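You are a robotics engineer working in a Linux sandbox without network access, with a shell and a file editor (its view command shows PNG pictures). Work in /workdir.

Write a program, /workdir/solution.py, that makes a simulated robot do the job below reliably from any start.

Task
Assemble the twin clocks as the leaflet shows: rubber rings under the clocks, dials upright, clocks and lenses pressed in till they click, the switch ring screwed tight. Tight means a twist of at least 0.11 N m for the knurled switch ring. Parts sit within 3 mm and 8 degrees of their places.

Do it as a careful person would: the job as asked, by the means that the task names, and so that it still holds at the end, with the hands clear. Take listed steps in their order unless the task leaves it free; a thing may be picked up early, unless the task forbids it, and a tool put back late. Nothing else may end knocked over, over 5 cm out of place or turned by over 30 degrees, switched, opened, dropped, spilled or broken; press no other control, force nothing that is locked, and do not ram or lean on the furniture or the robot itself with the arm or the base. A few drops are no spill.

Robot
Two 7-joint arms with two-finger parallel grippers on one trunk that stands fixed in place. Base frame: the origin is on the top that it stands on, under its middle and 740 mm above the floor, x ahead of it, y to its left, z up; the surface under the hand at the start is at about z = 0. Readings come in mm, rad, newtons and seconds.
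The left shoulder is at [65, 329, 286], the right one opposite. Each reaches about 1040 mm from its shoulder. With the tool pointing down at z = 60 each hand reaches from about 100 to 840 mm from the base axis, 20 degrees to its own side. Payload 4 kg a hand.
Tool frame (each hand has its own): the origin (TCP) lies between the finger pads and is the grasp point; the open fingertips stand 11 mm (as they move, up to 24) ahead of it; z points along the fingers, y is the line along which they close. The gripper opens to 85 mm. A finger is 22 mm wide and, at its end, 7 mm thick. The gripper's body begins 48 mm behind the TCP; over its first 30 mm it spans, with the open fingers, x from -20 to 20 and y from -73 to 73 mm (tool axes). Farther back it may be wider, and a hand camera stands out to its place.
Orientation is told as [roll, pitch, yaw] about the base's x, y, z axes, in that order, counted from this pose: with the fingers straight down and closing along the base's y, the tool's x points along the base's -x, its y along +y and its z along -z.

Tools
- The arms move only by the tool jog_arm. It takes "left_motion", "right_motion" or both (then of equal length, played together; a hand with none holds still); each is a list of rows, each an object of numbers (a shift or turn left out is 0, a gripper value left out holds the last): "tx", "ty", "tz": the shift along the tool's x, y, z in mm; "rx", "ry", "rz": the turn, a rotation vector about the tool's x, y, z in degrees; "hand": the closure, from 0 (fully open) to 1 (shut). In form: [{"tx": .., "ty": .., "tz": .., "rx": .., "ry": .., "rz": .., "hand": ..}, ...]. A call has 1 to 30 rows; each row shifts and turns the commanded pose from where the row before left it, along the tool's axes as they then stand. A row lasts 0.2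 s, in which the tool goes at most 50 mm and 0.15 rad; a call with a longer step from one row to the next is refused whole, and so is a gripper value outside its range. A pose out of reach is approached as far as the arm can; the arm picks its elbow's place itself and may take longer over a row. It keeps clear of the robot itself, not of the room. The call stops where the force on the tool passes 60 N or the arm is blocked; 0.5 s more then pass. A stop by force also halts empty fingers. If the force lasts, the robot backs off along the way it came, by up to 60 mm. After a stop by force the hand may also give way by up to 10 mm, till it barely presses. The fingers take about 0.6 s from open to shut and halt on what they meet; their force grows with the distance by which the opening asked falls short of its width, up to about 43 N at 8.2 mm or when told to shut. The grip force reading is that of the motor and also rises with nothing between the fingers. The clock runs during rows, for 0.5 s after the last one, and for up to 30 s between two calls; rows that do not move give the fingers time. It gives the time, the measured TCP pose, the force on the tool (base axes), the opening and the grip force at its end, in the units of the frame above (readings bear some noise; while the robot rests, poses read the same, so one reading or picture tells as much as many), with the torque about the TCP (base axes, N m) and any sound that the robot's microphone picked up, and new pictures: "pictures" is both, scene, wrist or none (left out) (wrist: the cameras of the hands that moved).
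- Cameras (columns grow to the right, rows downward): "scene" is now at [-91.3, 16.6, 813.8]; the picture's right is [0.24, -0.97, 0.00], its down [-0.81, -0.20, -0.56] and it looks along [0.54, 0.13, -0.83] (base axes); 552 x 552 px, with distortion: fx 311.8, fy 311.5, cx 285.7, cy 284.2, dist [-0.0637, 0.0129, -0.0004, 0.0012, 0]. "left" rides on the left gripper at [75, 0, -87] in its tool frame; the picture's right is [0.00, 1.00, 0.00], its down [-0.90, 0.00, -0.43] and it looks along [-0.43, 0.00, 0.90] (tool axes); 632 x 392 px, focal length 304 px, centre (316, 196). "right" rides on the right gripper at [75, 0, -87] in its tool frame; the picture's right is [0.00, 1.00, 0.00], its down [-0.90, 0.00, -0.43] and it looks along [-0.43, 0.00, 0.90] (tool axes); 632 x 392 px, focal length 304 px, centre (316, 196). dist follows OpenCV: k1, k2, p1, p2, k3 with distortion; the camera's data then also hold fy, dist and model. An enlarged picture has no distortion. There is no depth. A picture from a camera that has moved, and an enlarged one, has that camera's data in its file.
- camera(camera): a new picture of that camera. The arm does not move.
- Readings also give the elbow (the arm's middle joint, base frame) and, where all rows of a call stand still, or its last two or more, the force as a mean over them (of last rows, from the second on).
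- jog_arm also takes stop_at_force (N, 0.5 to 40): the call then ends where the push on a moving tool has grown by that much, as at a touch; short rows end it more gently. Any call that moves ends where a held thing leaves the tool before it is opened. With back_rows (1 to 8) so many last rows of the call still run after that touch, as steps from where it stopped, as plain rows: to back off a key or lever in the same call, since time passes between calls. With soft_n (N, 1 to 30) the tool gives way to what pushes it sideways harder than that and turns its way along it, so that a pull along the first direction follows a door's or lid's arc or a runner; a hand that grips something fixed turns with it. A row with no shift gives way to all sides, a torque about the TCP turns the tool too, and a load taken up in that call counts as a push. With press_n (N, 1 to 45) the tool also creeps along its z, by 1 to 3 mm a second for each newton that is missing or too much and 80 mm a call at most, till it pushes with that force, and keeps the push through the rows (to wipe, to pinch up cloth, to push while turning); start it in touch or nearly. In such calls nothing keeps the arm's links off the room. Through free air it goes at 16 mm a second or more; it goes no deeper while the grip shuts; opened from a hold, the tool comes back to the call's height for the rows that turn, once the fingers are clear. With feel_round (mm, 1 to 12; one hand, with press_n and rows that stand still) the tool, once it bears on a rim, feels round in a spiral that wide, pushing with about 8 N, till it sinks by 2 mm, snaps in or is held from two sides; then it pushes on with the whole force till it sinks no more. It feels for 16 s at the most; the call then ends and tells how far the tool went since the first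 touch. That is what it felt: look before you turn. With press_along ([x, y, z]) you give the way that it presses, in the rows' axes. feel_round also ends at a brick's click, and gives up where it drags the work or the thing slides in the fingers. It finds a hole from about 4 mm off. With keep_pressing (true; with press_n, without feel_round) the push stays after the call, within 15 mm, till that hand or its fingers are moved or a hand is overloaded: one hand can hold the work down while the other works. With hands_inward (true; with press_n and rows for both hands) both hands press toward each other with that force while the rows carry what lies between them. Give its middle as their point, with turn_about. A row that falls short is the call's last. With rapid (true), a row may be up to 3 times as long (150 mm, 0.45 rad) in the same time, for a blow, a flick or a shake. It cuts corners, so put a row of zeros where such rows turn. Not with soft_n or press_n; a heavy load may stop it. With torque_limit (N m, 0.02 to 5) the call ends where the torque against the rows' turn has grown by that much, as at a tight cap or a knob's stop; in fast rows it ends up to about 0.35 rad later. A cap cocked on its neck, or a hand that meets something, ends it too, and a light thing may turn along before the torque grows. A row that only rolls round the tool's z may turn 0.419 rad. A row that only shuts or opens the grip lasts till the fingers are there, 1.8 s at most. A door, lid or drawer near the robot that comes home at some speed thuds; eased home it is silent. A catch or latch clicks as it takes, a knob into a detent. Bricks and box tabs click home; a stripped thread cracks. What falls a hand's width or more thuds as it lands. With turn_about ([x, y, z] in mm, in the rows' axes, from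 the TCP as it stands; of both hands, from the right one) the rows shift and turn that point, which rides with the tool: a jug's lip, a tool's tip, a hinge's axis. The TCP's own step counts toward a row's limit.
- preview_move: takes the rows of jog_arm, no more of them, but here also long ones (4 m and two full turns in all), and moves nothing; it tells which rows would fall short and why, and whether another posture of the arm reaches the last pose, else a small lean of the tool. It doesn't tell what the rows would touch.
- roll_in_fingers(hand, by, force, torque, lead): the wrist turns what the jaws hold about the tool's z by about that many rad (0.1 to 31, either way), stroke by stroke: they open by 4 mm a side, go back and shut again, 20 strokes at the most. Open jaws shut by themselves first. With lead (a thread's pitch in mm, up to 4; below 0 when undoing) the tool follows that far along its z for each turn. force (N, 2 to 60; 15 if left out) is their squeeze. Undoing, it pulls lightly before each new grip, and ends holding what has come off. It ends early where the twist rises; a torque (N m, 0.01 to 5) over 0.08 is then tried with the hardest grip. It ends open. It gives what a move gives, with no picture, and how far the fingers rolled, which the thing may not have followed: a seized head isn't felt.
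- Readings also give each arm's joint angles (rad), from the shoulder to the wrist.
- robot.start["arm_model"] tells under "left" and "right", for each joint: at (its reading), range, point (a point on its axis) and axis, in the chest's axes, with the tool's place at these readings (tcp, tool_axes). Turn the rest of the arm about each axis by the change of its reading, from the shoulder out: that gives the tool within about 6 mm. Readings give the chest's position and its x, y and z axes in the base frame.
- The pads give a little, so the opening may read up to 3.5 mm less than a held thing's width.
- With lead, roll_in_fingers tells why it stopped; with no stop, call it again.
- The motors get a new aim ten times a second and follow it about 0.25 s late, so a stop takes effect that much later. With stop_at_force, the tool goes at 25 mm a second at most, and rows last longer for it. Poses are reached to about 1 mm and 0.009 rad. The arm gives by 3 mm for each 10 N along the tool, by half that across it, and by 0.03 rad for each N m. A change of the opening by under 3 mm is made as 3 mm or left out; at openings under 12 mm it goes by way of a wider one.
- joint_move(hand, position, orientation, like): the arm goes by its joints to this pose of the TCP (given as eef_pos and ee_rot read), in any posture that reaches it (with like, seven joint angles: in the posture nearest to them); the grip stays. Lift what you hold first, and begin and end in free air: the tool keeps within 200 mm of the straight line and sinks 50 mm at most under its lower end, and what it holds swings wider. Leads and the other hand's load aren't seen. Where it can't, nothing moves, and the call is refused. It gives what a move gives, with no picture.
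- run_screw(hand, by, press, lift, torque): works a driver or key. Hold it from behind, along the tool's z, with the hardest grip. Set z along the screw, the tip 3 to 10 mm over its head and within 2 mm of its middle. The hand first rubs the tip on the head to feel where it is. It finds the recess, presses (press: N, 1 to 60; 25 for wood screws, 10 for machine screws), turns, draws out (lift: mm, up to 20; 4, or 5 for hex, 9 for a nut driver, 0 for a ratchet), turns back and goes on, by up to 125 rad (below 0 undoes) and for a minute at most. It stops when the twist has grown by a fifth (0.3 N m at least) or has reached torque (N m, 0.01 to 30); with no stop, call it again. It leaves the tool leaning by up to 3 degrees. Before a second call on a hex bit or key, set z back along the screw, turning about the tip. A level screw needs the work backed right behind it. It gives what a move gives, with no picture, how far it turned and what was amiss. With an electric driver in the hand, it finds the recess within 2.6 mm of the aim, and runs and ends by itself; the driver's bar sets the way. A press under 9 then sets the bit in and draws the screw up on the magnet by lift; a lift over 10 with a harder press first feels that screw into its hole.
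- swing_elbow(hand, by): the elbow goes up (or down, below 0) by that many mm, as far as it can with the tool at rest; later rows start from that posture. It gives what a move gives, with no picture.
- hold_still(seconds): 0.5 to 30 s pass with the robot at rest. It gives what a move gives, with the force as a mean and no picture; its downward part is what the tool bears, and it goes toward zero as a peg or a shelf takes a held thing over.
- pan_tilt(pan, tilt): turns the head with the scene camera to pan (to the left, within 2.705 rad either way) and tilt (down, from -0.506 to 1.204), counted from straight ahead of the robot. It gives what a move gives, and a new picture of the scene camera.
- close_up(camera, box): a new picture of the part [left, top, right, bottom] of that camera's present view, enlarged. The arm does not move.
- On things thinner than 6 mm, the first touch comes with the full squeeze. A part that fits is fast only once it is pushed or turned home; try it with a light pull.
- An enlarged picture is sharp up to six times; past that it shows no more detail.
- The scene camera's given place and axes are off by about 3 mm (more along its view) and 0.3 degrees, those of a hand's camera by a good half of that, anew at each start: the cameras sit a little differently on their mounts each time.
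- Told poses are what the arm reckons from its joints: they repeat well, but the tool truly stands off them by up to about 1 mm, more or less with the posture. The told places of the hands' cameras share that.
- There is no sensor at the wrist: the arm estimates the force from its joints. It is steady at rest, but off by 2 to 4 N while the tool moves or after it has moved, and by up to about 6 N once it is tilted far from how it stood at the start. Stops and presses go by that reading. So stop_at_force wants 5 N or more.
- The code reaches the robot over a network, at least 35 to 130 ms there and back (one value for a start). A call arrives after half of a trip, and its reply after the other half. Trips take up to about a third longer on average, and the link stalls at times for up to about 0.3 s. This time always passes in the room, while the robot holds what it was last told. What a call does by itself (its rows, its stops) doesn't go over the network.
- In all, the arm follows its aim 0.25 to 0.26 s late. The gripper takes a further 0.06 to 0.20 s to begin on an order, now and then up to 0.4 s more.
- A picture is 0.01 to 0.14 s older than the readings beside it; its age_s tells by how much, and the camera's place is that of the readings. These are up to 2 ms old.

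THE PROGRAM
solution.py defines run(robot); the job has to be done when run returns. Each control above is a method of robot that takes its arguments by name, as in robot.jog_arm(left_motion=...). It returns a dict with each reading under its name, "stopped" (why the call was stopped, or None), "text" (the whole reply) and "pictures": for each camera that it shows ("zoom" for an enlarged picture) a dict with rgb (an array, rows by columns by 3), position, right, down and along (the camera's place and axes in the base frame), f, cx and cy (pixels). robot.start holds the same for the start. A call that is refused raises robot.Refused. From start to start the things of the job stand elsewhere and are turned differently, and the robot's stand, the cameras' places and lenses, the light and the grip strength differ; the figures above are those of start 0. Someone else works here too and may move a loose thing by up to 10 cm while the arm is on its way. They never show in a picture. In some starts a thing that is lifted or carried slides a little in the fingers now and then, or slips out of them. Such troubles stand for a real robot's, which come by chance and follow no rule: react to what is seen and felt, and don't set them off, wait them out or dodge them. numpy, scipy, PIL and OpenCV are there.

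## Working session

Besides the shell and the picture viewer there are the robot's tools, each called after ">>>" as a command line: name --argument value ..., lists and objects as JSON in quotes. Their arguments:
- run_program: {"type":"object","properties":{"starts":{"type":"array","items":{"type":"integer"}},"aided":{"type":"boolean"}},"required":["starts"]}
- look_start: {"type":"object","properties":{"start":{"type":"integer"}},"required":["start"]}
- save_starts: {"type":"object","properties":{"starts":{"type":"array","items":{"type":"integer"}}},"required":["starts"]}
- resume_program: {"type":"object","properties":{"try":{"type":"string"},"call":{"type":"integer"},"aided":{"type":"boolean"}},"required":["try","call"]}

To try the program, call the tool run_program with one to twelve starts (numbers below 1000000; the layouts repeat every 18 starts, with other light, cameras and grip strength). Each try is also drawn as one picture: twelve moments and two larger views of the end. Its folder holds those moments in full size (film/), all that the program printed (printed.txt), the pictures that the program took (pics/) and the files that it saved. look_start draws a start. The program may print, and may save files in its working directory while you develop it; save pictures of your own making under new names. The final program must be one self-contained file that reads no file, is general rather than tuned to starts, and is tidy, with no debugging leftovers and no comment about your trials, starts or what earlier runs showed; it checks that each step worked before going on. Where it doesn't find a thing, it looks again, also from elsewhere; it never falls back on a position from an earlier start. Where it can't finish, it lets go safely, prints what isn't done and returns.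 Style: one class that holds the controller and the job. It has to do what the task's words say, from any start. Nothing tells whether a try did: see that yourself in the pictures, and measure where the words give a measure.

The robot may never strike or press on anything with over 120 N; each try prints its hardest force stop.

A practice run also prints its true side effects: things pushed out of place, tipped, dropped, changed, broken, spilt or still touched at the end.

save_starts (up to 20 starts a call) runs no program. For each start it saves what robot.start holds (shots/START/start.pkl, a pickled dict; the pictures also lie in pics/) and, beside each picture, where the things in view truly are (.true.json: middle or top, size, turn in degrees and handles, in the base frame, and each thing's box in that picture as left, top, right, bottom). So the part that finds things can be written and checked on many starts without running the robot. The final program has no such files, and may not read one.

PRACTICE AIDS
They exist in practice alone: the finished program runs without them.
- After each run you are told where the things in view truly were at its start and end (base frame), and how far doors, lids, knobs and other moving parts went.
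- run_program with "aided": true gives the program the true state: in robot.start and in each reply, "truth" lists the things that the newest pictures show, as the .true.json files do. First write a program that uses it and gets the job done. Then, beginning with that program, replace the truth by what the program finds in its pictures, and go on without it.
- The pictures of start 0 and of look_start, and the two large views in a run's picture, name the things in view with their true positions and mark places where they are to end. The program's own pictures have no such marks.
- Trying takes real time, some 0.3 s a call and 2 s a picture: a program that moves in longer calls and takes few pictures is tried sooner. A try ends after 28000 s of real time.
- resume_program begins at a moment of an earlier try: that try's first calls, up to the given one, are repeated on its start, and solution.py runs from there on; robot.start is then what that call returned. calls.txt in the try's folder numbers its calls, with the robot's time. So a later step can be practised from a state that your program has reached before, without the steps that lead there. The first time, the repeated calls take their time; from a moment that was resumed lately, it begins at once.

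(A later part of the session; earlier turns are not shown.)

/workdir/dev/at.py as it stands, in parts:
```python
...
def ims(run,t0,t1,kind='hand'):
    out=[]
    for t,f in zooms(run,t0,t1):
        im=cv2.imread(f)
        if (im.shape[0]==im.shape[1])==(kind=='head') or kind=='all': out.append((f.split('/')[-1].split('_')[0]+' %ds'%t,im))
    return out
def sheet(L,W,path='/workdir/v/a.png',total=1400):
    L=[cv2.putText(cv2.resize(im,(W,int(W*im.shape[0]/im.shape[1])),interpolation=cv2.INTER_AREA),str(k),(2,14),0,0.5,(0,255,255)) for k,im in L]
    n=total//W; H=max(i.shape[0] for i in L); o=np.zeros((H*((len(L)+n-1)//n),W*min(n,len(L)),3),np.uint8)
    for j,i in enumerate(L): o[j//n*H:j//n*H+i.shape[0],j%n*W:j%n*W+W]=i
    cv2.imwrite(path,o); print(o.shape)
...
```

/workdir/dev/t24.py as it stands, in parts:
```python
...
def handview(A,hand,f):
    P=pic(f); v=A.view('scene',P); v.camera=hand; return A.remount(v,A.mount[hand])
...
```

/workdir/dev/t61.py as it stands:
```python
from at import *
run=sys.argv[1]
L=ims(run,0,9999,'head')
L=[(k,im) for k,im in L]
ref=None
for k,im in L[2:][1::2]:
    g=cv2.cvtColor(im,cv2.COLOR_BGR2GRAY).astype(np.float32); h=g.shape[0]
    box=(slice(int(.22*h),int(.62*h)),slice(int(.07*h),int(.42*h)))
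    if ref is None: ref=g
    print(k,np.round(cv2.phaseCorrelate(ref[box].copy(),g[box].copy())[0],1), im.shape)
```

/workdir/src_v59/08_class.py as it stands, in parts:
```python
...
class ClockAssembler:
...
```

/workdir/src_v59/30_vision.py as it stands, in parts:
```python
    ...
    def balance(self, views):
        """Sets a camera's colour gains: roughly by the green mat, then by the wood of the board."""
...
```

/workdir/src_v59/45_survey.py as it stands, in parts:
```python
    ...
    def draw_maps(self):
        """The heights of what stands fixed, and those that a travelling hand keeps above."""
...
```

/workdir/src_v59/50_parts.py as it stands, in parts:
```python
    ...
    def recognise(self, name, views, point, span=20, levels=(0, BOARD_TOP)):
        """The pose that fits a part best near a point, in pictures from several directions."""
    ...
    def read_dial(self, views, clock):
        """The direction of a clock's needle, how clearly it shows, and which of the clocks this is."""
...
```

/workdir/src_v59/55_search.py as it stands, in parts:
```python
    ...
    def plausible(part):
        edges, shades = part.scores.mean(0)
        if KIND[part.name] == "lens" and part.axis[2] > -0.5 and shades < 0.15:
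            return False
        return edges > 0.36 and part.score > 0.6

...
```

```bash
cd /workdir; cmp solution.py final_v59.py && echo same; for d in runs/059_*; do echo $d $(grep hold_still $d/calls.txt | awk '{print $2}') "| rolls" $(grep -c roll_in $d/calls.txt) "| joint_moves" $(grep -c joint_move $d/calls.txt); done; cd dev; cat > t64.py <<'EOF'
from at import *
run=sys.argv[1]; W=int(sys.argv[2])
sheet(ims(run,float(sys.argv[3]),float(sys.argv[4]),'hand'),W)
EOF
python t64.py 059_start90047 140 36 999
```

```text
same
runs/059_start90046 403.3 544.0 | rolls 4 | joint_moves 1
runs/059_start90047 | rolls 2 | joint_moves 1
runs/059_start90048 548.3 622.8 | rolls 2 | joint_moves 0
runs/059_start90049 | rolls 2 | joint_moves 0
runs/059_start90050 | rolls 2 | joint_moves 0
runs/059_start90051 | rolls 2 | joint_moves 0
runs/059_start90052 392.1 460.1 533.6 | rolls 2 | joint_moves 0
runs/059_start90053 | rolls 2 | joint_moves 1
runs/059_start90054 | rolls 2 | joint_moves 1
runs/059_start90055 | rolls 2 | joint_moves 0
runs/059_start90056 421.0 | rolls 2 | joint_moves 0
runs/059_start90057 233.4 285.8 | rolls 2 | joint_moves 0
(860, 1400, 3)
```

View /workdir/v/a.png

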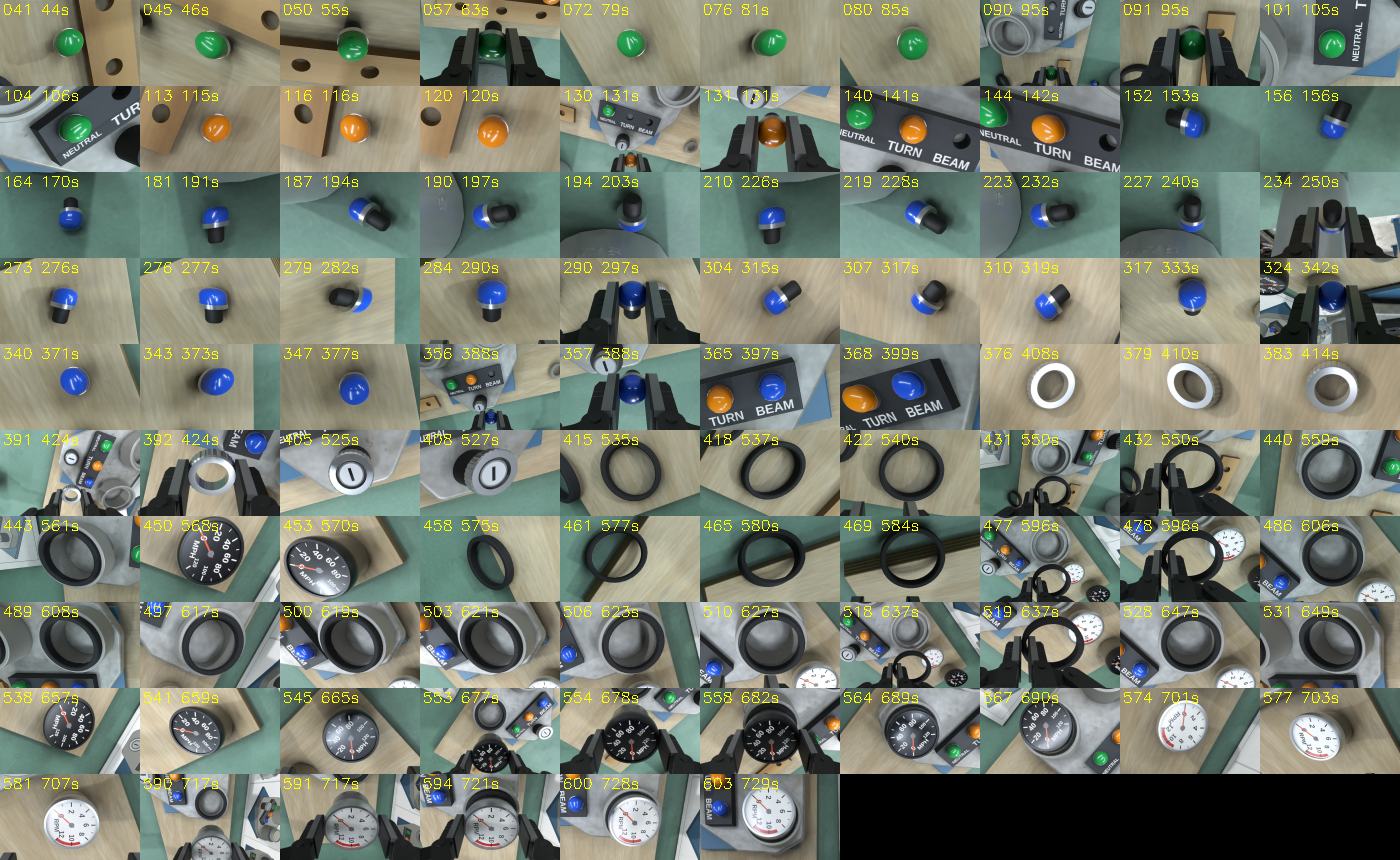

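```bash
cd /workdir/dev; cat > t65.py <<'EOF'
from at import *
E={'90046':(403.3,544.0),'90048':(548.3,622.8),'90052':(392.1,460.1,533.6),'90056':(421.0,),'90057':(233.4,285.8)}
L=[]
for s,T in E.items():
    H=ims('059_start'+s,0,9999,'hand'); tt=[float(k.split()[1][:-1]) for k,_ in H]
    for t in T:
        i=int(np.searchsorted(tt,t-0.5))
        L+=[(s[3:]+' '+k.split()[1],im) for k,im in H[i-3:i+4]]
sheet(L,200)
EOF
python t65.py; awk '$2>270 && $2<500' ../runs/059_start90046/calls.txt | grep -v preview | awk '{print $2,$4}' | tr '\n' ';'
```

```text
(1240, 1400, 3)
270.1 jog_arm;274.3 jog_arm;274.4 close_up;274.5 close_up;278.7 jog_arm;278.8 close_up;281.1 jog_arm;281.2 close_up;283.8 jog_arm;285.1 jog_arm;286.9 jog_arm;348.3 roll_in_fingers;370.4 roll_in_fingers;371.7 jog_arm;372.9 jog_arm;373.8 jog_arm;375.0 jog_arm;378.7 joint_move;379.8 jog_arm;379.9 close_up;380.0 close_up;385.9 jog_arm;386.0 close_up;388.6 jog_arm;388.7 close_up;390.8 jog_arm;392.9 jog_arm;393.0 close_up;393.8 jog_arm;397.2 jog_arm;398.4 jog_arm;399.4 jog_arm;401.2 jog_arm;403.3 hold_still;404.5 jog_arm;409.6 jog_arm;409.7 close_up;409.8 close_up;416.0 jog_arm;416.1 close_up;417.3 jog_arm;417.4 close_up;419.9 jog_arm;420.0 close_up;420.8 jog_arm;424.2 jog_arm;425.4 jog_arm;426.5 jog_arm;427.9 jog_arm;431.0 jog_arm;431.1 close_up;431.2 close_up;432.8 jog_arm;434.4 jog_arm;437.0 jog_arm;438.4 jog_arm;439.7 jog_arm;440.6 jog_arm;440.7 close_up;442.6 jog_arm;442.7 close_up;446.9 jog_arm;447.0 close_up;447.1 close_up;452.8 jog_arm;452.9 close_up;454.8 jog_arm;454.9 close_up;457.0 jog_arm;458.3 jog_arm;458.4 close_up;459.2 jog_arm;462.6 jog_arm;463.8 jog_arm;464.8 jog_arm;466.2 jog_arm;469.5 jog_arm;469.6 close_up;469.8 close_up;471.5 jog_arm;473.1 jog_arm;475.7 jog_arm;477.1 jog_arm;478.3 jog_arm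;479.2 jog_arm;479.3 close_up;481.4 jog_arm;481.4 close_up;484.4 jog_arm;484.4 close_up;484.6 close_up;490.0 jog_arm;490.1 close_up;492.0 jog_arm;492.1 close_up;494.2 jog_arm;495.7 jog_arm;495.8 close_up;496.6 jog_arm;
```

View /workdir/v/a.png

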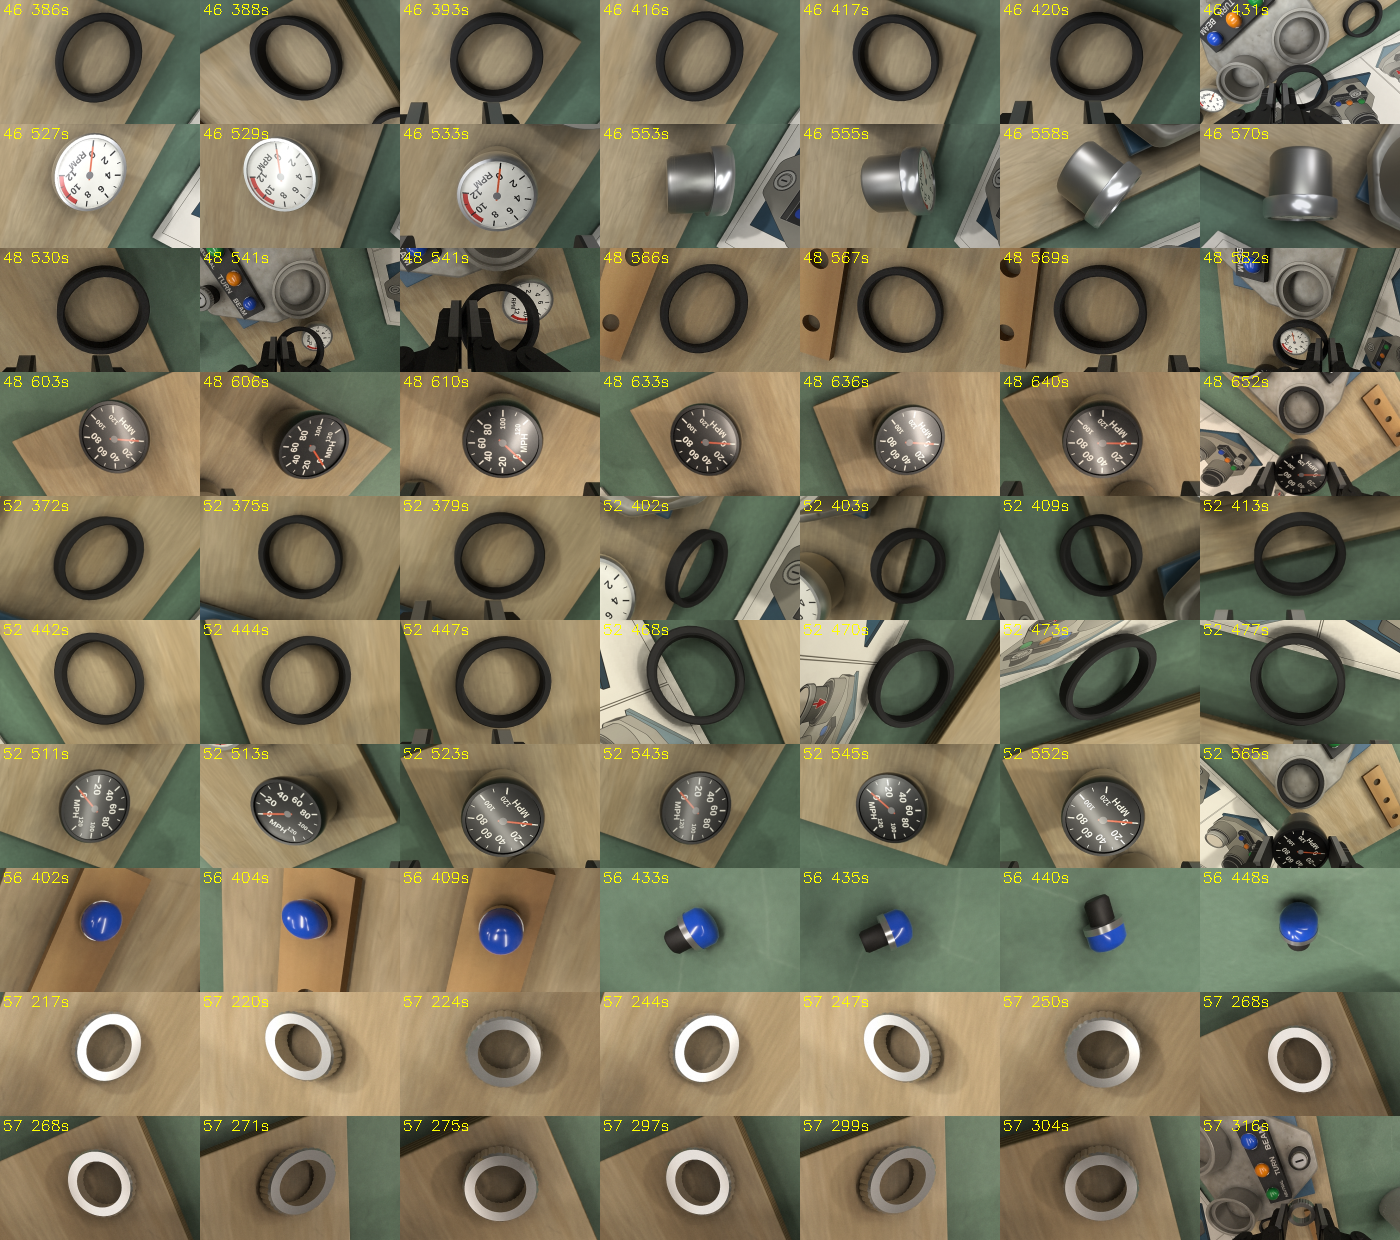

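```bash
cd /workdir/dev; awk '$2>160 && $2<290' ../runs/059_start90046/calls.txt | grep -v preview | awk '{print $1,$2,$4}' | tr '\n' ';'; python t64.py 059_start90046 280 170 385; for d in ../runs/059_* ../runs/056_*; do echo $d $(grep -B1 roll_in $d/calls.txt | awk '{if($4=="roll_in_fingers") printf "%.0f ", $2-p; p=$2}'); done
```

```text
123 160.2 jog_arm;124 162.0 jog_arm;125 163.2 jog_arm;127 164.1 jog_arm;128 164.1 close_up;130 165.6 jog_arm;131 165.7 close_up;133 169.5 jog_arm;134 169.6 close_up;135 169.7 close_up;137 176.0 jog_arm;138 176.1 close_up;140 178.4 jog_arm;141 178.5 close_up;142 180.8 jog_arm;144 182.9 jog_arm;145 182.9 close_up;146 184.0 jog_arm;147 187.4 jog_arm;148 188.6 jog_arm;149 189.6 jog_arm;150 191.2 jog_arm;152 194.4 jog_arm;153 194.5 close_up;154 194.6 close_up;155 196.4 jog_arm;156 198.0 jog_arm;157 200.6 jog_arm;158 248.5 roll_in_fingers;159 267.8 roll_in_fingers;160 268.9 jog_arm;161 270.1 jog_arm;163 274.3 jog_arm;164 274.4 close_up;165 274.5 close_up;167 278.7 jog_arm;168 278.8 close_up;170 281.1 jog_arm;171 281.2 close_up;172 283.8 jog_arm;174 285.1 jog_arm;175 286.9 jog_arm;(346, 1400, 3)
../runs/059_start90046 48 19 61 22
../runs/059_start90047 38 54
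../runs/059_start90048 48 46
../runs/059_start90049 48 45
../runs/059_start90050 49 45
../runs/059_start90051 38 54
../runs/059_start90052 47 45
../runs/059_start90053 38 54
../runs/059_start90054 48 45
../runs/059_start90055 48 45
../runs/059_start90056 48 54
../runs/059_start90057 48 45
../runs/056_start90036 37 54
../runs/056_start90037 48 45
../runs/056_start90038 48 45
../runs/056_start90039 48 45
../runs/056_start90040 47 45
../runs/056_start90041 48 54
../runs/056_start90042 48 53
../runs/056_start90043 48 46
../runs/056_start90044 38 55
../runs/056_start90045 48 45
```

View /workdir/v/a.png

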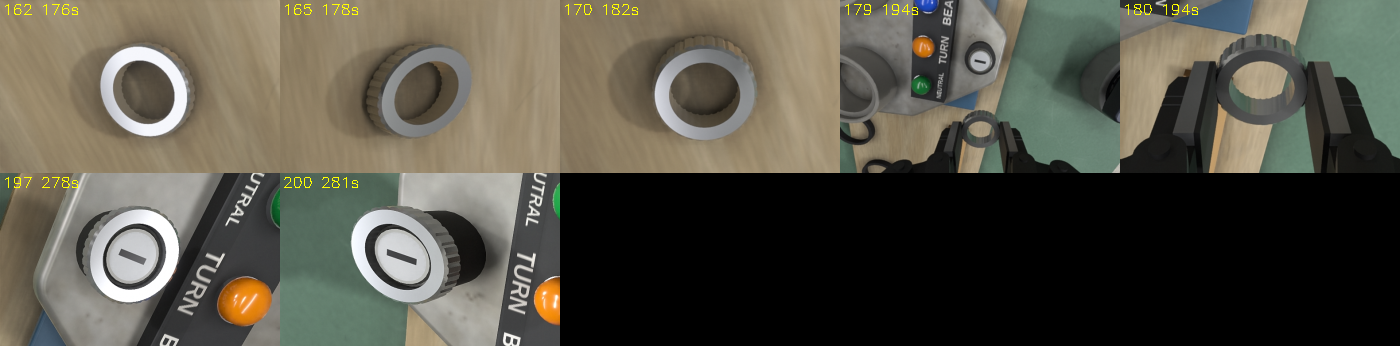

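```bash
cd /workdir; grep -n "^class \|^def \|^import\|^from" solution.py | tr '\n' ';'; echo; grep -n -i "open(\|pickle\|truth\|debug\|trial\b\|log(\|print(" solution.py; echo; grep -n "#" solution.py | grep -v "# ---" | cut -c1-150
```

```text
6:import itertools;7:from types import SimpleNamespace as Record;9:import cv2;10:import numpy as np;11:from scipy.spatial.transform import Rotation;46:def unit(v):;50:def turn(axis, angle):;54:def heading(angle):;58:def angle_between(a, b):;62:def wrap(angle):;66:def swing(a, b):;74:def tip_reach(width):;78:def circle(x, y, z, radius, count=36):;83:def rectangle(x0, x1, y0, y1, z):;87:def along_loops(loops, spacing):;101:def lattice(xs, ys, zs):;105:def ramp(value, zero, one):;109:def sample(image, pixels):;117:def flat_model(loops, **patches):;125:def border(*sides):;129:def on_leaflet(points):;152:def solid(pieces, bore=0.0, marks=()):;227:def housing_model(fitted=()):;243:class Setback(Exception):;247:class ClockAssembler:;2051:def run(robot):;
654:        mat = colours[(np.log(colours + 1.0) @ [-0.5, 1, -0.5] > 0.14) & (colours[:, 1] > 50)]
664:        return np.log(np.minimum(view.image * gain, 250 * gain.min()) + np.float32(12))
671:        dark = ramp(light, np.log(95), np.log(65))
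679:            "dim": ramp(light, np.log(130), np.log(100)) * ramp(np.hypot(warm, cold), 0.2, 0.12),
682:            "grey": plain * ramp(light, np.log(60), np.log(80)),
1089:        return [trial[1:] for trial in sorted(trials, key=lambda trial: -trial[0])]
1105:            [self.refine(name, views, *trial) for trial in trials[:12]],
1622:            fits = [self.refine(name, [view], *trial, (*slack, 0.01, 0.03), frame) for trial in trials]
2046:            print(f"Not done: the {label}. Last hindrance: {self.hindrances.get(label, 'none')}.")
2048:            print("The twin clocks are assembled.")

18:# The robot.
37:# The map of heights that moves are checked against.
137:# The housing's x runs from the switch to the cups, the board's and the leaflet's away from the robot.
189:# What shows a part from afar: a shade, the band of radii that has it, the bands that are bare,
190:# how high that is, and the score that is worth a closer look.
199:# How a part is held: the width between the pads, their offset from its axis, the band of heights over its foot
200:# that they bear on, how high the fingertips are while it is fitted, the force that sets it in, and the tilts
201:# at which it may be laid down on the way to standing it up.
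215:# The head's pan and the hands' swivel, in rad and degrees, for the first look over the bench and its repeats.
218:# The leaflet's steps: where each part goes, the height at which its foot enters, and that at which it rests.
```

>>> run_program --starts '[90058,90059,90060,90061,90062,90063]'

```text
start 90058: the program ran to its end; ended at 547 s after 371 calls; force stops 0; side effects: none; picture: runs/060_start90058/film.png
truly, at the start (base frame, mm): clock housing middle [319.0, 0.0, 59.0], turned -90.0 degrees; rubber mounting ring middle [399.0, 237.0, 24.0], turned 86.0 degrees; rubber mounting ring middle [361.0, 143.0, 24.0], turned -90.0 degrees; green lamp lens middle [300.0, 169.0, 30.0], turned -172.0 degrees; orange lamp lens middle [216.0, 192.0, 30.0], turned 150.0 degrees; blue lamp lens middle [261.0, 235.0, 30.0], turned -90.0 degrees; black speedometer middle [343.0, -250.0, 42.0], turned 154.0 degrees; white rev counter middle [366.0, -145.0, 42.0], turned -115.0 degrees; knurled switch ring middle [266.0, -180.0, 23.0], turned -90.0 degrees; clocks leaflet middle [564.0, -71.0, 133.0], turned -86.0 degrees; clock parts board middle [321.0, 0.0, 13.0], turned -90.0 degrees
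truly, at the end (base frame, mm): clock housing middle [319.0, 0.0, 59.0], turned -90.0 degrees; rubber mounting ring middle [369.0, 51.0, 100.0], turned 89.0 degrees; rubber mounting ring middle [369.0, -50.0, 100.0], turned -93.0 degrees; green lamp lens middle [303.0, 36.0, 79.0], turned 98.0 degrees; orange lamp lens middle [303.0, 0.0, 79.0], turned 71.0 degrees; blue lamp lens middle [303.0, -36.0, 79.0], turned -121.0 degrees; black speedometer middle [369.0, 50.0, 95.0], turned -90.0 degrees; white rev counter middle [369.0, -50.0, 95.0], turned -89.0 degrees; knurled switch ring middle [252.0, 0.0, 91.0], turned -90.0 degrees; yellow duster middle [359.0, -543.0, 22.0], its own corners [[418.0, -520.0, 5.0], [465.0, -584.0, 17.0], [309.0, -485.0, 43.0], [354.0, -453.0, 1.0]], 20% lying open; water tub middle [516.0, 500.0, 28.0], turned -90.0 degrees
The twin clocks are assembled.

start 90059: the program ran to its end; ended at 647 s after 488 calls; force stops 0; side effects: none; picture: runs/060_start90059/film.png
truly, at the start (base frame, mm): clock housing middle [319.0, 50.0, 59.0], turned -90.0 degrees; rubber mounting ring middle [381.0, 292.0, 24.0], turned -78.0 degrees; rubber mounting ring middle [361.0, 193.0, 24.0], turned -90.0 degrees; green lamp lens middle [216.0, 229.0, 30.0], turned 87.0 degrees; orange lamp lens middle [289.0, 195.0, 30.0], turned -173.0 degrees; blue lamp lens middle [261.0, 285.0, 30.0], turned -90.0 degrees; black speedometer middle [348.0, -189.0, 42.0], turned -102.0 degrees; white rev counter middle [428.0, -112.0, 42.0], turned -13.0 degrees; knurled switch ring middle [266.0, -130.0, 23.0], turned -90.0 degrees; clocks leaflet middle [589.0, 55.0, 133.0], turned -93.0 degrees; clock parts board middle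 [321.0, 50.0, 13.0], turned -90.0 degrees; yellow duster middle [359.0, -493.0, 22.0], its own corners [[418.0, -470.0, 5.0], [465.0, -534.0, 17.0], [309.0, -435.0, 43.0], [354.0, -403.0, 1.0]], 20% lying open
truly, at the end (base frame, mm): clock housing middle [319.0, 51.0, 59.0], turned -90.0 degrees; rubber mounting ring middle [369.0, 101.0, 100.0], turned -79.0 degrees; rubber mounting ring middle [369.0, 0.0, 100.0], turned -89.0 degrees; green lamp lens middle [303.0, 87.0, 79.0], turned -49.0 degrees; orange lamp lens middle [303.0, 51.0, 79.0], turned 97.0 degrees; blue lamp lens middle [303.0, 15.0, 79.0], turned -91.0 degrees; black speedometer middle [369.0, 100.0, 95.0], turned -89.0 degrees; white rev counter middle [369.0, 0.0, 95.0], turned -91.0 degrees; knurled switch ring middle [252.0, 51.0, 91.0], turned -60.0 degrees; yellow duster middle [359.0, -493.0, 22.0], its own corners [[418.0, -470.0, 5.0], [465.0, -534.0, 17.0], [309.0, -435.0, 43.0], [354.0, -403.0, 1.0]], 20% lying open; water tub middle [516.0, 550.0, 28.0], turned -90.0 degrees
The twin clocks are assembled.

start 90060: the program ran to its end; ended at 586 s after 393 calls; force stops 0; side effects: none; picture: runs/060_start90060/film.png
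truly, at the start (base frame, mm): clock housing middle [294.0, 35.0, 59.0], turned 75.0 degrees; rubber mounting ring middle [339.0, 280.0, 24.0], turned 149.0 degrees; rubber mounting ring middle [384.0, 197.0, 24.0], turned 177.0 degrees; green lamp lens middle [223.0, 245.0, 30.0], turned -92.0 degrees; orange lamp lens middle [222.0, 200.0, 30.0], turned -92.0 degrees; blue lamp lens middle [131.0, 287.0, 12.0], turned -123.0 degrees; black speedometer middle [229.0, -195.0, 42.0], turned 13.0 degrees; white rev counter middle [424.0, -163.0, 27.0], turned 92.0 degrees; knurled switch ring middle [217.0, -125.0, 23.0], turned -92.0 degrees; clocks leaflet middle [549.0, 162.0, 133.0], turned -85.0 degrees; clock parts board middle [277.0, 53.0, 13.0], turned -92.0 degrees
truly, at the end (base frame, mm): clock housing middle [295.0, 35.0, 59.0], turned 75.0 degrees; rubber mounting ring middle [233.0, -1.0, 100.0], turned -121.0 degrees; rubber mounting ring middle [259.0, 97.0, 100.0], turned -1.0 degrees; green lamp lens middle [301.0, -4.0, 79.0], turned -91.0 degrees; orange lamp lens middle [310.0, 31.0, 79.0], turned -62.0 degrees; blue lamp lens middle [319.0, 66.0, 79.0], turned -93.0 degrees; black speedometer middle [233.0, 0.0, 95.0], turned 74.0 degrees; white rev counter middle [259.0, 97.0, 95.0], turned 76.0 degrees; knurled switch ring middle [359.0, 18.0, 91.0], turned -92.0 degrees; yellow duster middle [309.0, -493.0, 22.0], its own corners [[368.0, -470.0, 5.0], [415.0, -534.0, 17.0], [259.0, -435.0, 43.0], [304.0, -403.0, 1.0]], 20% lying open; water tub middle [466.0, 550.0, 28.0], turned -90.0 degrees
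The twin clocks are assembled.

start 90061: the program ran to its end; ended at 486 s after 347 calls; force stops 0; side effects: none; picture: runs/060_start90061/film.png
truly, at the start (base frame, mm): clock housing middle [319.0, 100.0, 59.0], turned -90.0 degrees; rubber mounting ring middle [425.0, 341.0, 24.0], turned 117.0 degrees; rubber mounting ring middle [361.0, 243.0, 24.0], turned -90.0 degrees; green lamp lens middle [309.0, 344.0, 30.0], turned -165.0 degrees; orange lamp lens middle [296.0, 303.0, 30.0], turned 44.0 degrees; blue lamp lens middle [199.0, 301.0, 12.0], turned -140.0 degrees; black speedometer middle [309.0, -148.0, 42.0], turned 80.0 degrees; white rev counter middle [464.0, -44.0, 30.0], turned 160.0 degrees; knurled switch ring middle [266.0, -80.0, 23.0], turned -90.0 degrees; clocks leaflet middle [586.0, 104.0, 133.0], turned -89.0 degrees; clock parts board middle [321.0, 100.0, 13.0], turned -90.0 degrees
truly, at the end (base frame, mm): clock housing middle [319.0, 100.0, 59.0], turned -90.0 degrees; rubber mounting ring middle [370.0, 50.0, 100.0], turned 60.0 degrees; rubber mounting ring middle [369.0, 150.0, 100.0], turned -88.0 degrees; green lamp lens middle [303.0, 136.0, 79.0], turned -166.0 degrees; orange lamp lens middle [303.0, 100.0, 79.0], turned 13.0 degrees; blue lamp lens middle [303.0, 64.0, 79.0], turned -141.0 degrees; black speedometer middle [369.0, 150.0, 95.0], turned -90.0 degrees; white rev counter middle [369.0, 50.0, 95.0], turned -90.0 degrees; knurled switch ring middle [252.0, 100.0, 91.0], turned -63.0 degrees; yellow duster middle [359.0, -443.0, 22.0], its own corners [[418.0, -420.0, 5.0], [465.0, -484.0, 17.0], [309.0, -385.0, 43.0], [354.0, -353.0, 1.0]], 20% lying open; water tub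 middle [516.0, 600.0, 28.0], turned -90.0 degrees
The twin clocks are assembled.

start 90062: the program ran to its end; ended at 523 s after 353 calls; force stops 0; side effects: none; picture: runs/060_start90062/film.png
truly, at the start (base frame, mm): clock housing middle [267.0, 62.0, 59.0], turned -85.0 degrees; rubber mounting ring middle [255.0, 310.0, 24.0], turned -40.0 degrees; rubber mounting ring middle [370.0, 245.0, 21.0], turned 9.0 degrees; green lamp lens middle [261.0, 226.0, 30.0], turned 154.0 degrees; orange lamp lens middle [135.0, 194.0, 12.0], turned -130.0 degrees; blue lamp lens middle [149.0, 258.0, 30.0], turned -58.0 degrees; black speedometer middle [306.0, -187.0, 42.0], turned 23.0 degrees; white rev counter middle [326.0, -79.0, 42.0], turned -110.0 degrees; knurled switch ring middle [229.0, -122.0, 23.0], turned -85.0 degrees; clocks leaflet middle [537.0, 73.0, 133.0], turned -85.0 degrees; clock parts board middle [269.0, 62.0, 13.0], turned -85.0 degrees
truly, at the end (base frame, mm): clock housing middle [267.0, 62.0, 59.0], turned -85.0 degrees; rubber mounting ring middle [312.0, 116.0, 100.0], turned -67.0 degrees; rubber mounting ring middle [321.0, 16.0, 100.0], turned -60.0 degrees; green lamp lens middle [248.0, 97.0, 79.0], turned 63.0 degrees; orange lamp lens middle [251.0, 61.0, 79.0], turned -130.0 degrees; blue lamp lens middle [254.0, 25.0, 79.0], turned -63.0 degrees; black speedometer middle [313.0, 116.0, 95.0], turned -84.0 degrees; white rev counter middle [321.0, 16.0, 95.0], turned -85.0 degrees; knurled switch ring middle [200.0, 57.0, 91.0], turned -56.0 degrees; yellow duster middle [309.0, -443.0, 22.0], its own corners [[368.0, -420.0, 5.0], [415.0, -484.0, 17.0], [259.0, -385.0, 43.0], [304.0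, -353.0, 1.0]], 20% lying open; water tub middle [466.0, 600.0, 28.0], turned -90.0 degrees
The twin clocks are assembled.

start 90063: the program ran to its end; ended at 580 s after 416 calls; force stops 0; side effects: none; picture: runs/060_start90063/film.png
truly, at the start (base frame, mm): clock housing middle [269.0, 150.0, 59.0], turned -90.0 degrees; rubber mounting ring middle [311.0, 385.0, 24.0], turned -90.0 degrees; rubber mounting ring middle [311.0, 293.0, 24.0], turned -90.0 degrees; green lamp lens middle [185.0, 342.0, 30.0], turned -169.0 degrees; orange lamp lens middle [211.0, 295.0, 30.0], turned -90.0 degrees; blue lamp lens middle [211.0, 385.0, 30.0], turned -90.0 degrees; black speedometer middle [316.0, -75.0, 42.0], turned -70.0 degrees; white rev counter middle [409.0, 10.0, 31.0], turned -180.0 degrees; knurled switch ring middle [216.0, -30.0, 23.0], turned -90.0 degrees; clocks leaflet middle [549.0, 163.0, 133.0], turned -96.0 degrees; clock parts board middle [271.0, 150.0, 13.0], turned -90.0 degrees; water tub middle [466.0, 650.0, 28.0], turned -90.0 degrees
truly, at the end (base frame, mm): clock housing middle [269.0, 150.0, 59.0], turned -90.0 degrees; rubber mounting ring middle [319.0, 100.0, 100.0], turned -28.0 degrees; rubber mounting ring middle [319.0, 200.0, 100.0], turned -61.0 degrees; green lamp lens middle [253.0, 186.0, 79.0], turned -170.0 degrees; orange lamp lens middle [253.0, 150.0, 79.0], turned 180.0 degrees; blue lamp lens middle [253.0, 114.0, 79.0], turned -85.0 degrees; black speedometer middle [319.0, 200.0, 95.0], turned -90.0 degrees; white rev counter middle [319.0, 100.0, 95.0], turned -90.0 degrees; knurled switch ring middle [202.0, 150.0, 91.0], turned -119.0 degrees; water tub middle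 [466.0, 650.0, 28.0], turned -90.0 degrees; yellow duster middle [309.0, -393.0, 22.0], its own corners [[368.0, -370.0, 5.0], [415.0, -434.0, 17.0], [259.0, -335.0, 43.0], [304.0, -303.0, 1.0]], 20% lying open; clock parts board middle [271.0, 150.0, 13.0], turned -90.0 degrees
The twin clocks are assembled.
```

```bash
cd /workdir; cmp solution.py final_v59.py && echo same; for d in runs/060_*; do echo $d $(grep hold_still $d/calls.txt | awk '{print $2}') "| rolls" $(grep -c roll_in $d/calls.txt); done; cd dev; cat > t66.py <<'EOF'
from at import *
L=[]
for d in sorted(glob.glob('/workdir/runs/060_*')):
    run=d.split('/')[-1]
    T=[float(l.split()[1]) for l in open(d+'/calls.txt') if 'hold_still' in l]
    H=ims(run,0,9999,'hand'); tt=[float(k.split()[1][:-1]) for k,_ in H]
    for t in T:
        i=int(np.searchsorted(tt,t-0.5))
        L+=[(run[-2:]+' '+k.split()[1],im) for k,im in H[i-3:i+4]]
sheet(L,200)
EOF
python t66.py
```

```text
same
runs/060_start90058 399.1 | rolls 2
runs/060_start90059 | rolls 2
runs/060_start90060 | rolls 2
runs/060_start90061 | rolls 2
runs/060_start90062 | rolls 2
runs/060_start90063 | rolls 2
(124, 1400, 3)
```

View /workdir/v/a.png

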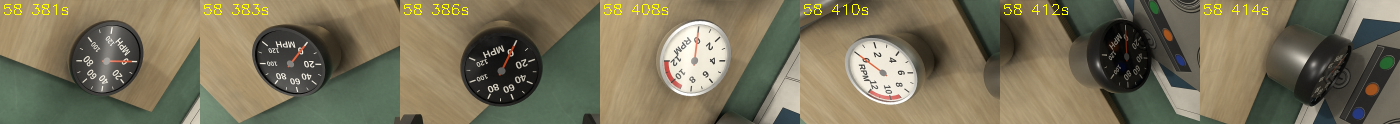

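```bash
cd /workdir/dev; python t64.py 060_start90059 140 36 999; python t61.py 060_start90059
```

```text
(946, 1400, 3)
037 44s [0.  0.5] (552, 552, 3)
039 44s [2.1 2.4] (552, 552, 3)
080 88s [2.  2.4] (552, 552, 3)
120 132s [2.1 2.4] (552, 552, 3)
158 173s [2.  2.4] (552, 552, 3)
200 308s [1.7 2.5] (552, 552, 3)
236 345s [1.7 2.4] (552, 552, 3)
272 385s [1.7 2.1] (552, 552, 3)
289 398s [1.8 2.1] (552, 552, 3)
449 557s [1.8 2.1] (552, 552, 3)
451 558s [-0.2  0.5] (552, 552, 3)
453 558s [0.6 0.4] (552, 552, 3)
455 558s [0.1 0.2] (552, 552, 3)
457 561s [1.8 2.1] (552, 552, 3)
496 607s [1.7 2.1] (552, 552, 3)
```

View /workdir/v/a.png

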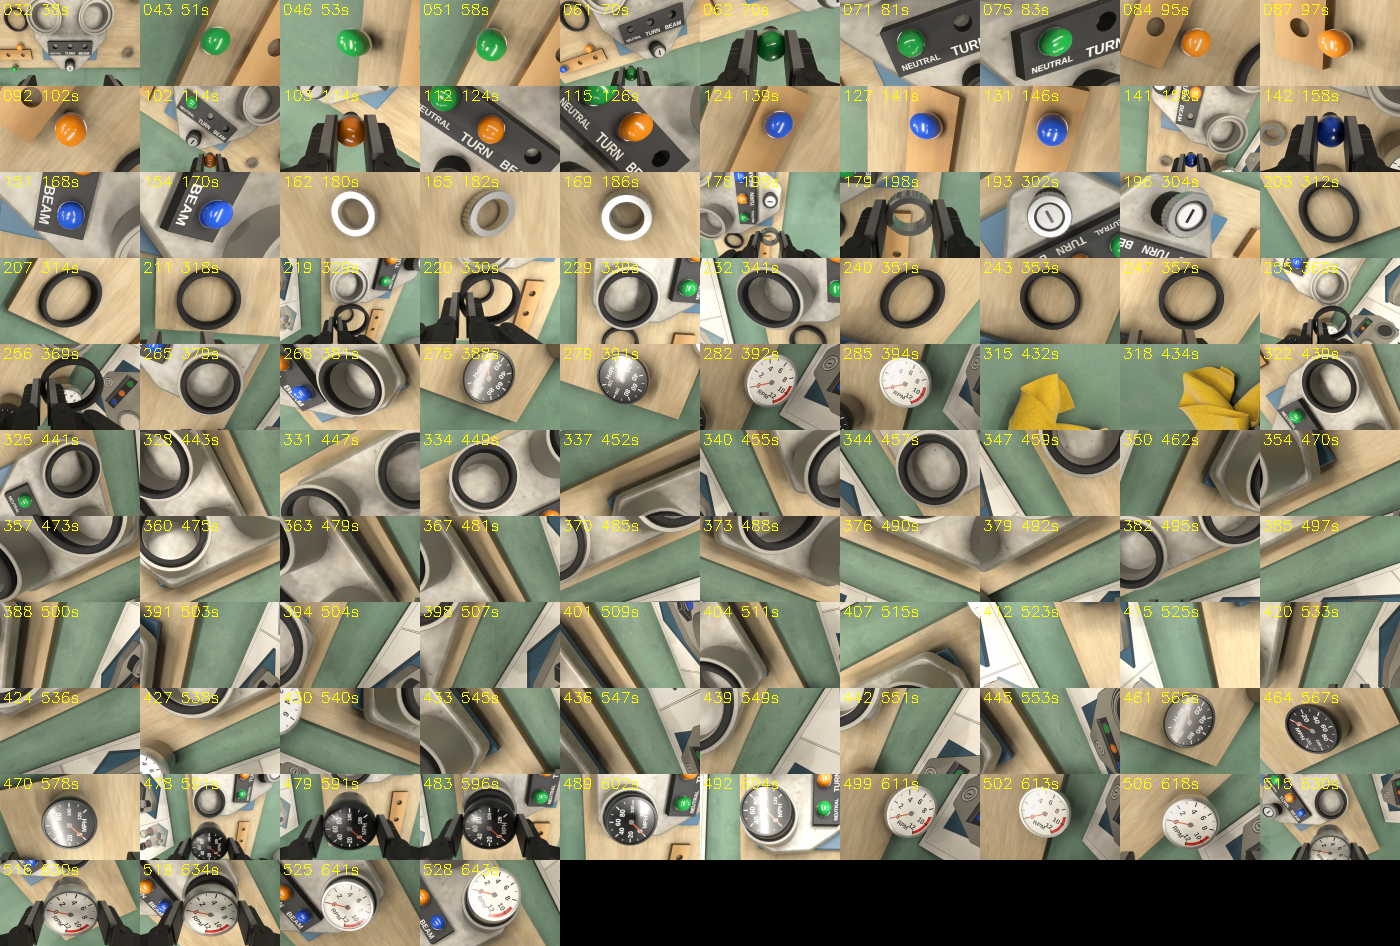

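```bash
cd /workdir; grep -n "def read_dial" -A32 src/50_parts.py; cat dev/t24.py | head -30; grep -n "TIME_ALLOWED\|ROUNDS_PER" src/0*.py; grep -n "def look_at" -A40 src/20_camera.py
```

```text
134:    def read_dial(self, views, clock):
135-        """The direction of a clock's needle, how clearly it shows, and which of the clocks this is."""
136-        spokes = circle(0, 0, 0, 1, 360) @ swing(UP, clock.axis).T
137-        hub = clock.centre + 23.5 * clock.axis
138-        lines = (hub + np.arange(4, 20, 0.5)[:, None, None, None] * spokes
139-                 + np.arange(-2.5, 2.6, 0.25)[:, None, None] * np.cross(clock.axis, spokes))
140-        needle, clarity, marks = 0, 0, 0
141-        for view in views:
142-            view = self.redrawn(view, hub, 30, 0.25)
143-            colour = sample(self.log_colour(view), self.project(view, lines))
144-            red = colour @ [1, -0.5, -0.5]
145-            red = red - np.median(red)
146-            redness = np.sqrt(np.maximum(red, 0)).mean(0) ** 2
147-            around = (redness.max(0).argmax() + np.arange(-15, 16)) % 360
148-            weights = np.maximum(redness[:, around] - 0.7 * redness.max(), 0).sum(0)
149-            needle = needle + unit(weights @ spokes[around] + 1e-12) * redness.max() ** 2
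150-            clarity = max(clarity, float(redness.max()))
151-            light = (255 * ramp(np.exp(colour[:, 10, :, 1]), 0, 300)).astype(np.uint8)
152-            marks += np.mean((light - cv2.medianBlur(light, 19).astype(float)) ** 3)
153-        return unit(needle + 1e-12), clarity, "black clock" if marks > 0 else "white clock"
154-
from off import *
import json
def pic(f):
    J=json.load(open(f[:-4]+'.json')); J['rgb']=cv2.imread(f)[...,::-1]; return J
def truth(L,name):
    for cam in ('scene','left','right'):
        for t in json.load(open(f'/workdir/shots/{L}/pics/000_{cam}.true.json'))['things']:
            if name in t['name']: return np.r_[t['centre'][:2],(t['yaw']+90)*DEG]
    return np.full(3,np.nan)
def handview(A,hand,f):
    P=pic(f); v=A.view('scene',P); v.camera=hand; return A.remount(v,A.mount[hand])
if __name__=='__main__':
    run='/workdir/runs/051_start90024/pics/'; L=6; k=np.array([1,1,57.3])
    H=truth(L,'housing'); print('true',H*k)
    for sc,ov,hv in (('006',('007','008'),('012','015','019')),('040',('041','042'),('046','049','053'))):
        A=ClockAssembler(Fake); A.head_view=A.view('scene',pic(run+sc+'_scene.png')); A.balance([A.head_view])
        A.board,s=A.spot_flat([A.head_view],BOARD,(300,60),200,np.arange(-30,31,3)*DEG,4)
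        A.overview=[A.view('scene',pic(run+o+'_zoom.png')) for o in ov]
        A.housing=A.spot_housing(); print('board',A.board*k,truth(L,'board')*k,'housing',A.housing*k,A.gain['scene'])
        views=[handview(A,'left',run+o+'_zoom.png') for o in hv]; A.balance(views); print(A.gain['left'])
        model=housing_model()
        headings=A.housing[2]+np.arange(-6,7,2)*DEG
        for span in (20,28,45):
            print(span,[ ((p*k).round(1),round(s,2)) for p,s in (A.spot_flat([v],model,A.housing,span,headings,1.2) for v in views)])
src/06_models.py:99:ROUNDS_PER_SEAT, TIME_ALLOWED = 12, 5000.0
101:    def look_at(self, hand, point, radius, unlike=()):
102-        """An enlarged picture of a point from a new direction, in a list that is empty if there is none."""
103-        for count, pose in enumerate(itertools.islice(self.viewpoints(hand, point, radius, 200, unlike), 14)):
104-            if self.travel(hand, *pose, insist=count % 5 == 4):
105-                return [self.close_up(hand, point, radius)]
106-        return []
107-
```

```bash
cd /workdir/dev; cat > t67.py <<'EOF'
from t24 import *
run='/workdir/runs/060_start90059/pics/'
A=ClockAssembler(Fake); A.board=np.array([321.,50,0]); A.housing=np.array([319.,50,0]); A.leaflet=np.array([525.,55,-0.05]); A.draw_maps()
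V={n:handview(A,'right',run+n+'_zoom.png') for n in ('275','279','282','285','461','464','470')}
A.balance([V['275'],V['282'],V['285']]); print(A.gain)
for pair,pt in ((('275','279'),(348,-189,42)),(('461','464'),(348,-189,42)),(('282','285'),(428,-112,42))):
    views=[V[n] for n in pair]
    p=A.recognise('black clock',views,np.array(pt,float),20,[0,18.])
    print(pair,p.centre,p.axis,p.scores.ravel(),p.score,A.plausible(p),A.read_dial(views,p),[A.read_dial([v],p)[1:] for v in views])
sheet_=np.hstack([cv2.imread(run+n+'_zoom.png')[:,130:500] for n in ('275','279','461','464')]); cv2.imwrite('/workdir/v/a.png',sheet_)
EOF
python t67.py; sed -n '/def viewpoints/,/def look_at/p' ../src/20_camera.py; sed -n '/def recognise/,/def ring_topside/p' ../src/50_parts.py; grep -n "^CLOCK" -A3 ../src/06_models.py
```

```text
{'left': array([0.96, 1.  , 1.08], dtype=float32), 'right': array([1.09, 1.15, 1.26], dtype=float32), 'scene': array([0.96, 1.  , 1.08], dtype=float32)}
('275', '279') [ 348.71 -187.91   42.  ] [0. 0. 1.] [0.76 0.57 0.71 0.56] 1.3010936988744337 True (array([-0.54,  0.84,  0.  ]), 0.06959048843899678, 'black clock') [(0.06959048843899678, 'black clock'), (0.041117925749755015, 'black clock')]
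('461', '464') [ 348.75 -188.28   42.  ] [ 0. -0.  1.] [0.76 0.57 0.68 0.44] 1.2282530937681102 True (array([-0.55,  0.84,  0.  ]), 0.5941132685860755, 'black clock') [(0.06592840802709125, 'black clock'), (0.5941132685860755, 'black clock')]
('282', '285') [ 428.32 -110.79   42.  ] [0. 0. 1.] [0.67 0.52 0.62 0.54] 1.1759116503933735 True (array([-0.85, -0.53,  0.  ]), 0.7261992656527025, 'white clock') [(0.7261992656527025, 'white clock'), (0.3962360636655486, 'white clock')]
    def viewpoints(self, hand, point, radius, distance, unlike=()):
        """Tool poses that show a point clear of the fingers, from new directions, the nearest first."""
        here, turned = self.pose(hand)
        yaw = np.arctan2(-turned[1, 0], -turned[0, 0])
        points = self.tool_points(self.width(hand))
        options = []
        for bearing, slant, far in itertools.product(np.arange(12) * 30 * DEG, (18 * DEG, 33 * DEG), (1, 1.35)):
            outward = heading(bearing) * np.sin(slant) + UP * np.cos(slant)
            eye = point + outward * distance * far
            spread = min([angle_between(outward, other.position - point) for other in unlike], default=1.0)
            if spread < 28 * DEG or not self.in_sight(eye, point, radius):
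                continue
            hampered = not self.in_sight(eye, point, 9)
            for spin, pitch in itertools.product(np.arange(-3, 5) * 45 * DEG, (0, 22 * DEG)):
                rotation = turn(UP, yaw + spin) @ turn([0, 1, 0], pitch) @ TOOL_DOWN
                position = eye - rotation @ CAMERA_AT
                (u, v), depth = self.hand_pixel((position, rotation), point)
                size = radius / max(depth, 1) * CAMERA_FOCAL
                if abs(u - CAMERA_SIZE[0] / 2) + size < 270 and size + 5 < v < 232 - size:
                    cost = (np.linalg.norm(position - here) / 150 + abs(spin) + 2 * pitch + 5 * (far - 1)
                            + 4 * (hampered - min(spread, 50 * DEG)))
                    options.append((cost, position, rotation))
        for _, position, rotation in sorted(options, key=lambda option: option[0]):
            if (self.reach_margin(hand, position, rotation) > 15 and self.headroom([(position, rotation)]) > 0
                    and self.clearance([(position, rotation)], points, self.airspace) > HEADWAY):
                yield position, rotation

    def look_at(self, hand, point, radius, unlike=()):
    def recognise(self, name, views, point, span=20, levels=(0, BOARD_TOP)):
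        """The pose that fits a part best near a point, in pictures from several directions."""
        grain = SHAPES[name].size / 20
        steps = np.arange(-span, span + 0.1, 1.5 * grain)
        places = point + lattice(steps, steps, np.arange(-22, 22, 1.5 * grain))
        trials = self.best_places(name, views, point, places, self.attitudes(name, 18 * DEG), grain)
        free, upright = (max(fits, key=lambda fit: fit.score) for fits in (
            [self.refine(name, views, *trial) for trial in trials[:12]],
            [self.standing(name, views, point, level, span) for level in levels]))
        nearly_upright = angle_between(free.axis, UP) < (14 if SHAPES[name].bore else 25) * DEG
        allowance = (0.1 if name == "rubber ring" else 0.25) if nearly_upright else 0.05
        return upright if upright.score + allowance > free.score and self.plausible(upright) else free

    def ring_topside(self, views, ring):
63:CLOCK = solid([("metal", [(23.5, 0), (23.5, 34)]), ("metal", [(27.7, 34), (27.7, 45.5), (27, 47.9)]),
64-               ("metal", [(24.9, 47.9), (24.9, 48)])], marks=[(2.7, 48)])
65-SHAPES = {
66-    **{name: solid(LENS_FOOT + [(name.split()[0], LENS_DOME)]) for name in HOLES},
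```

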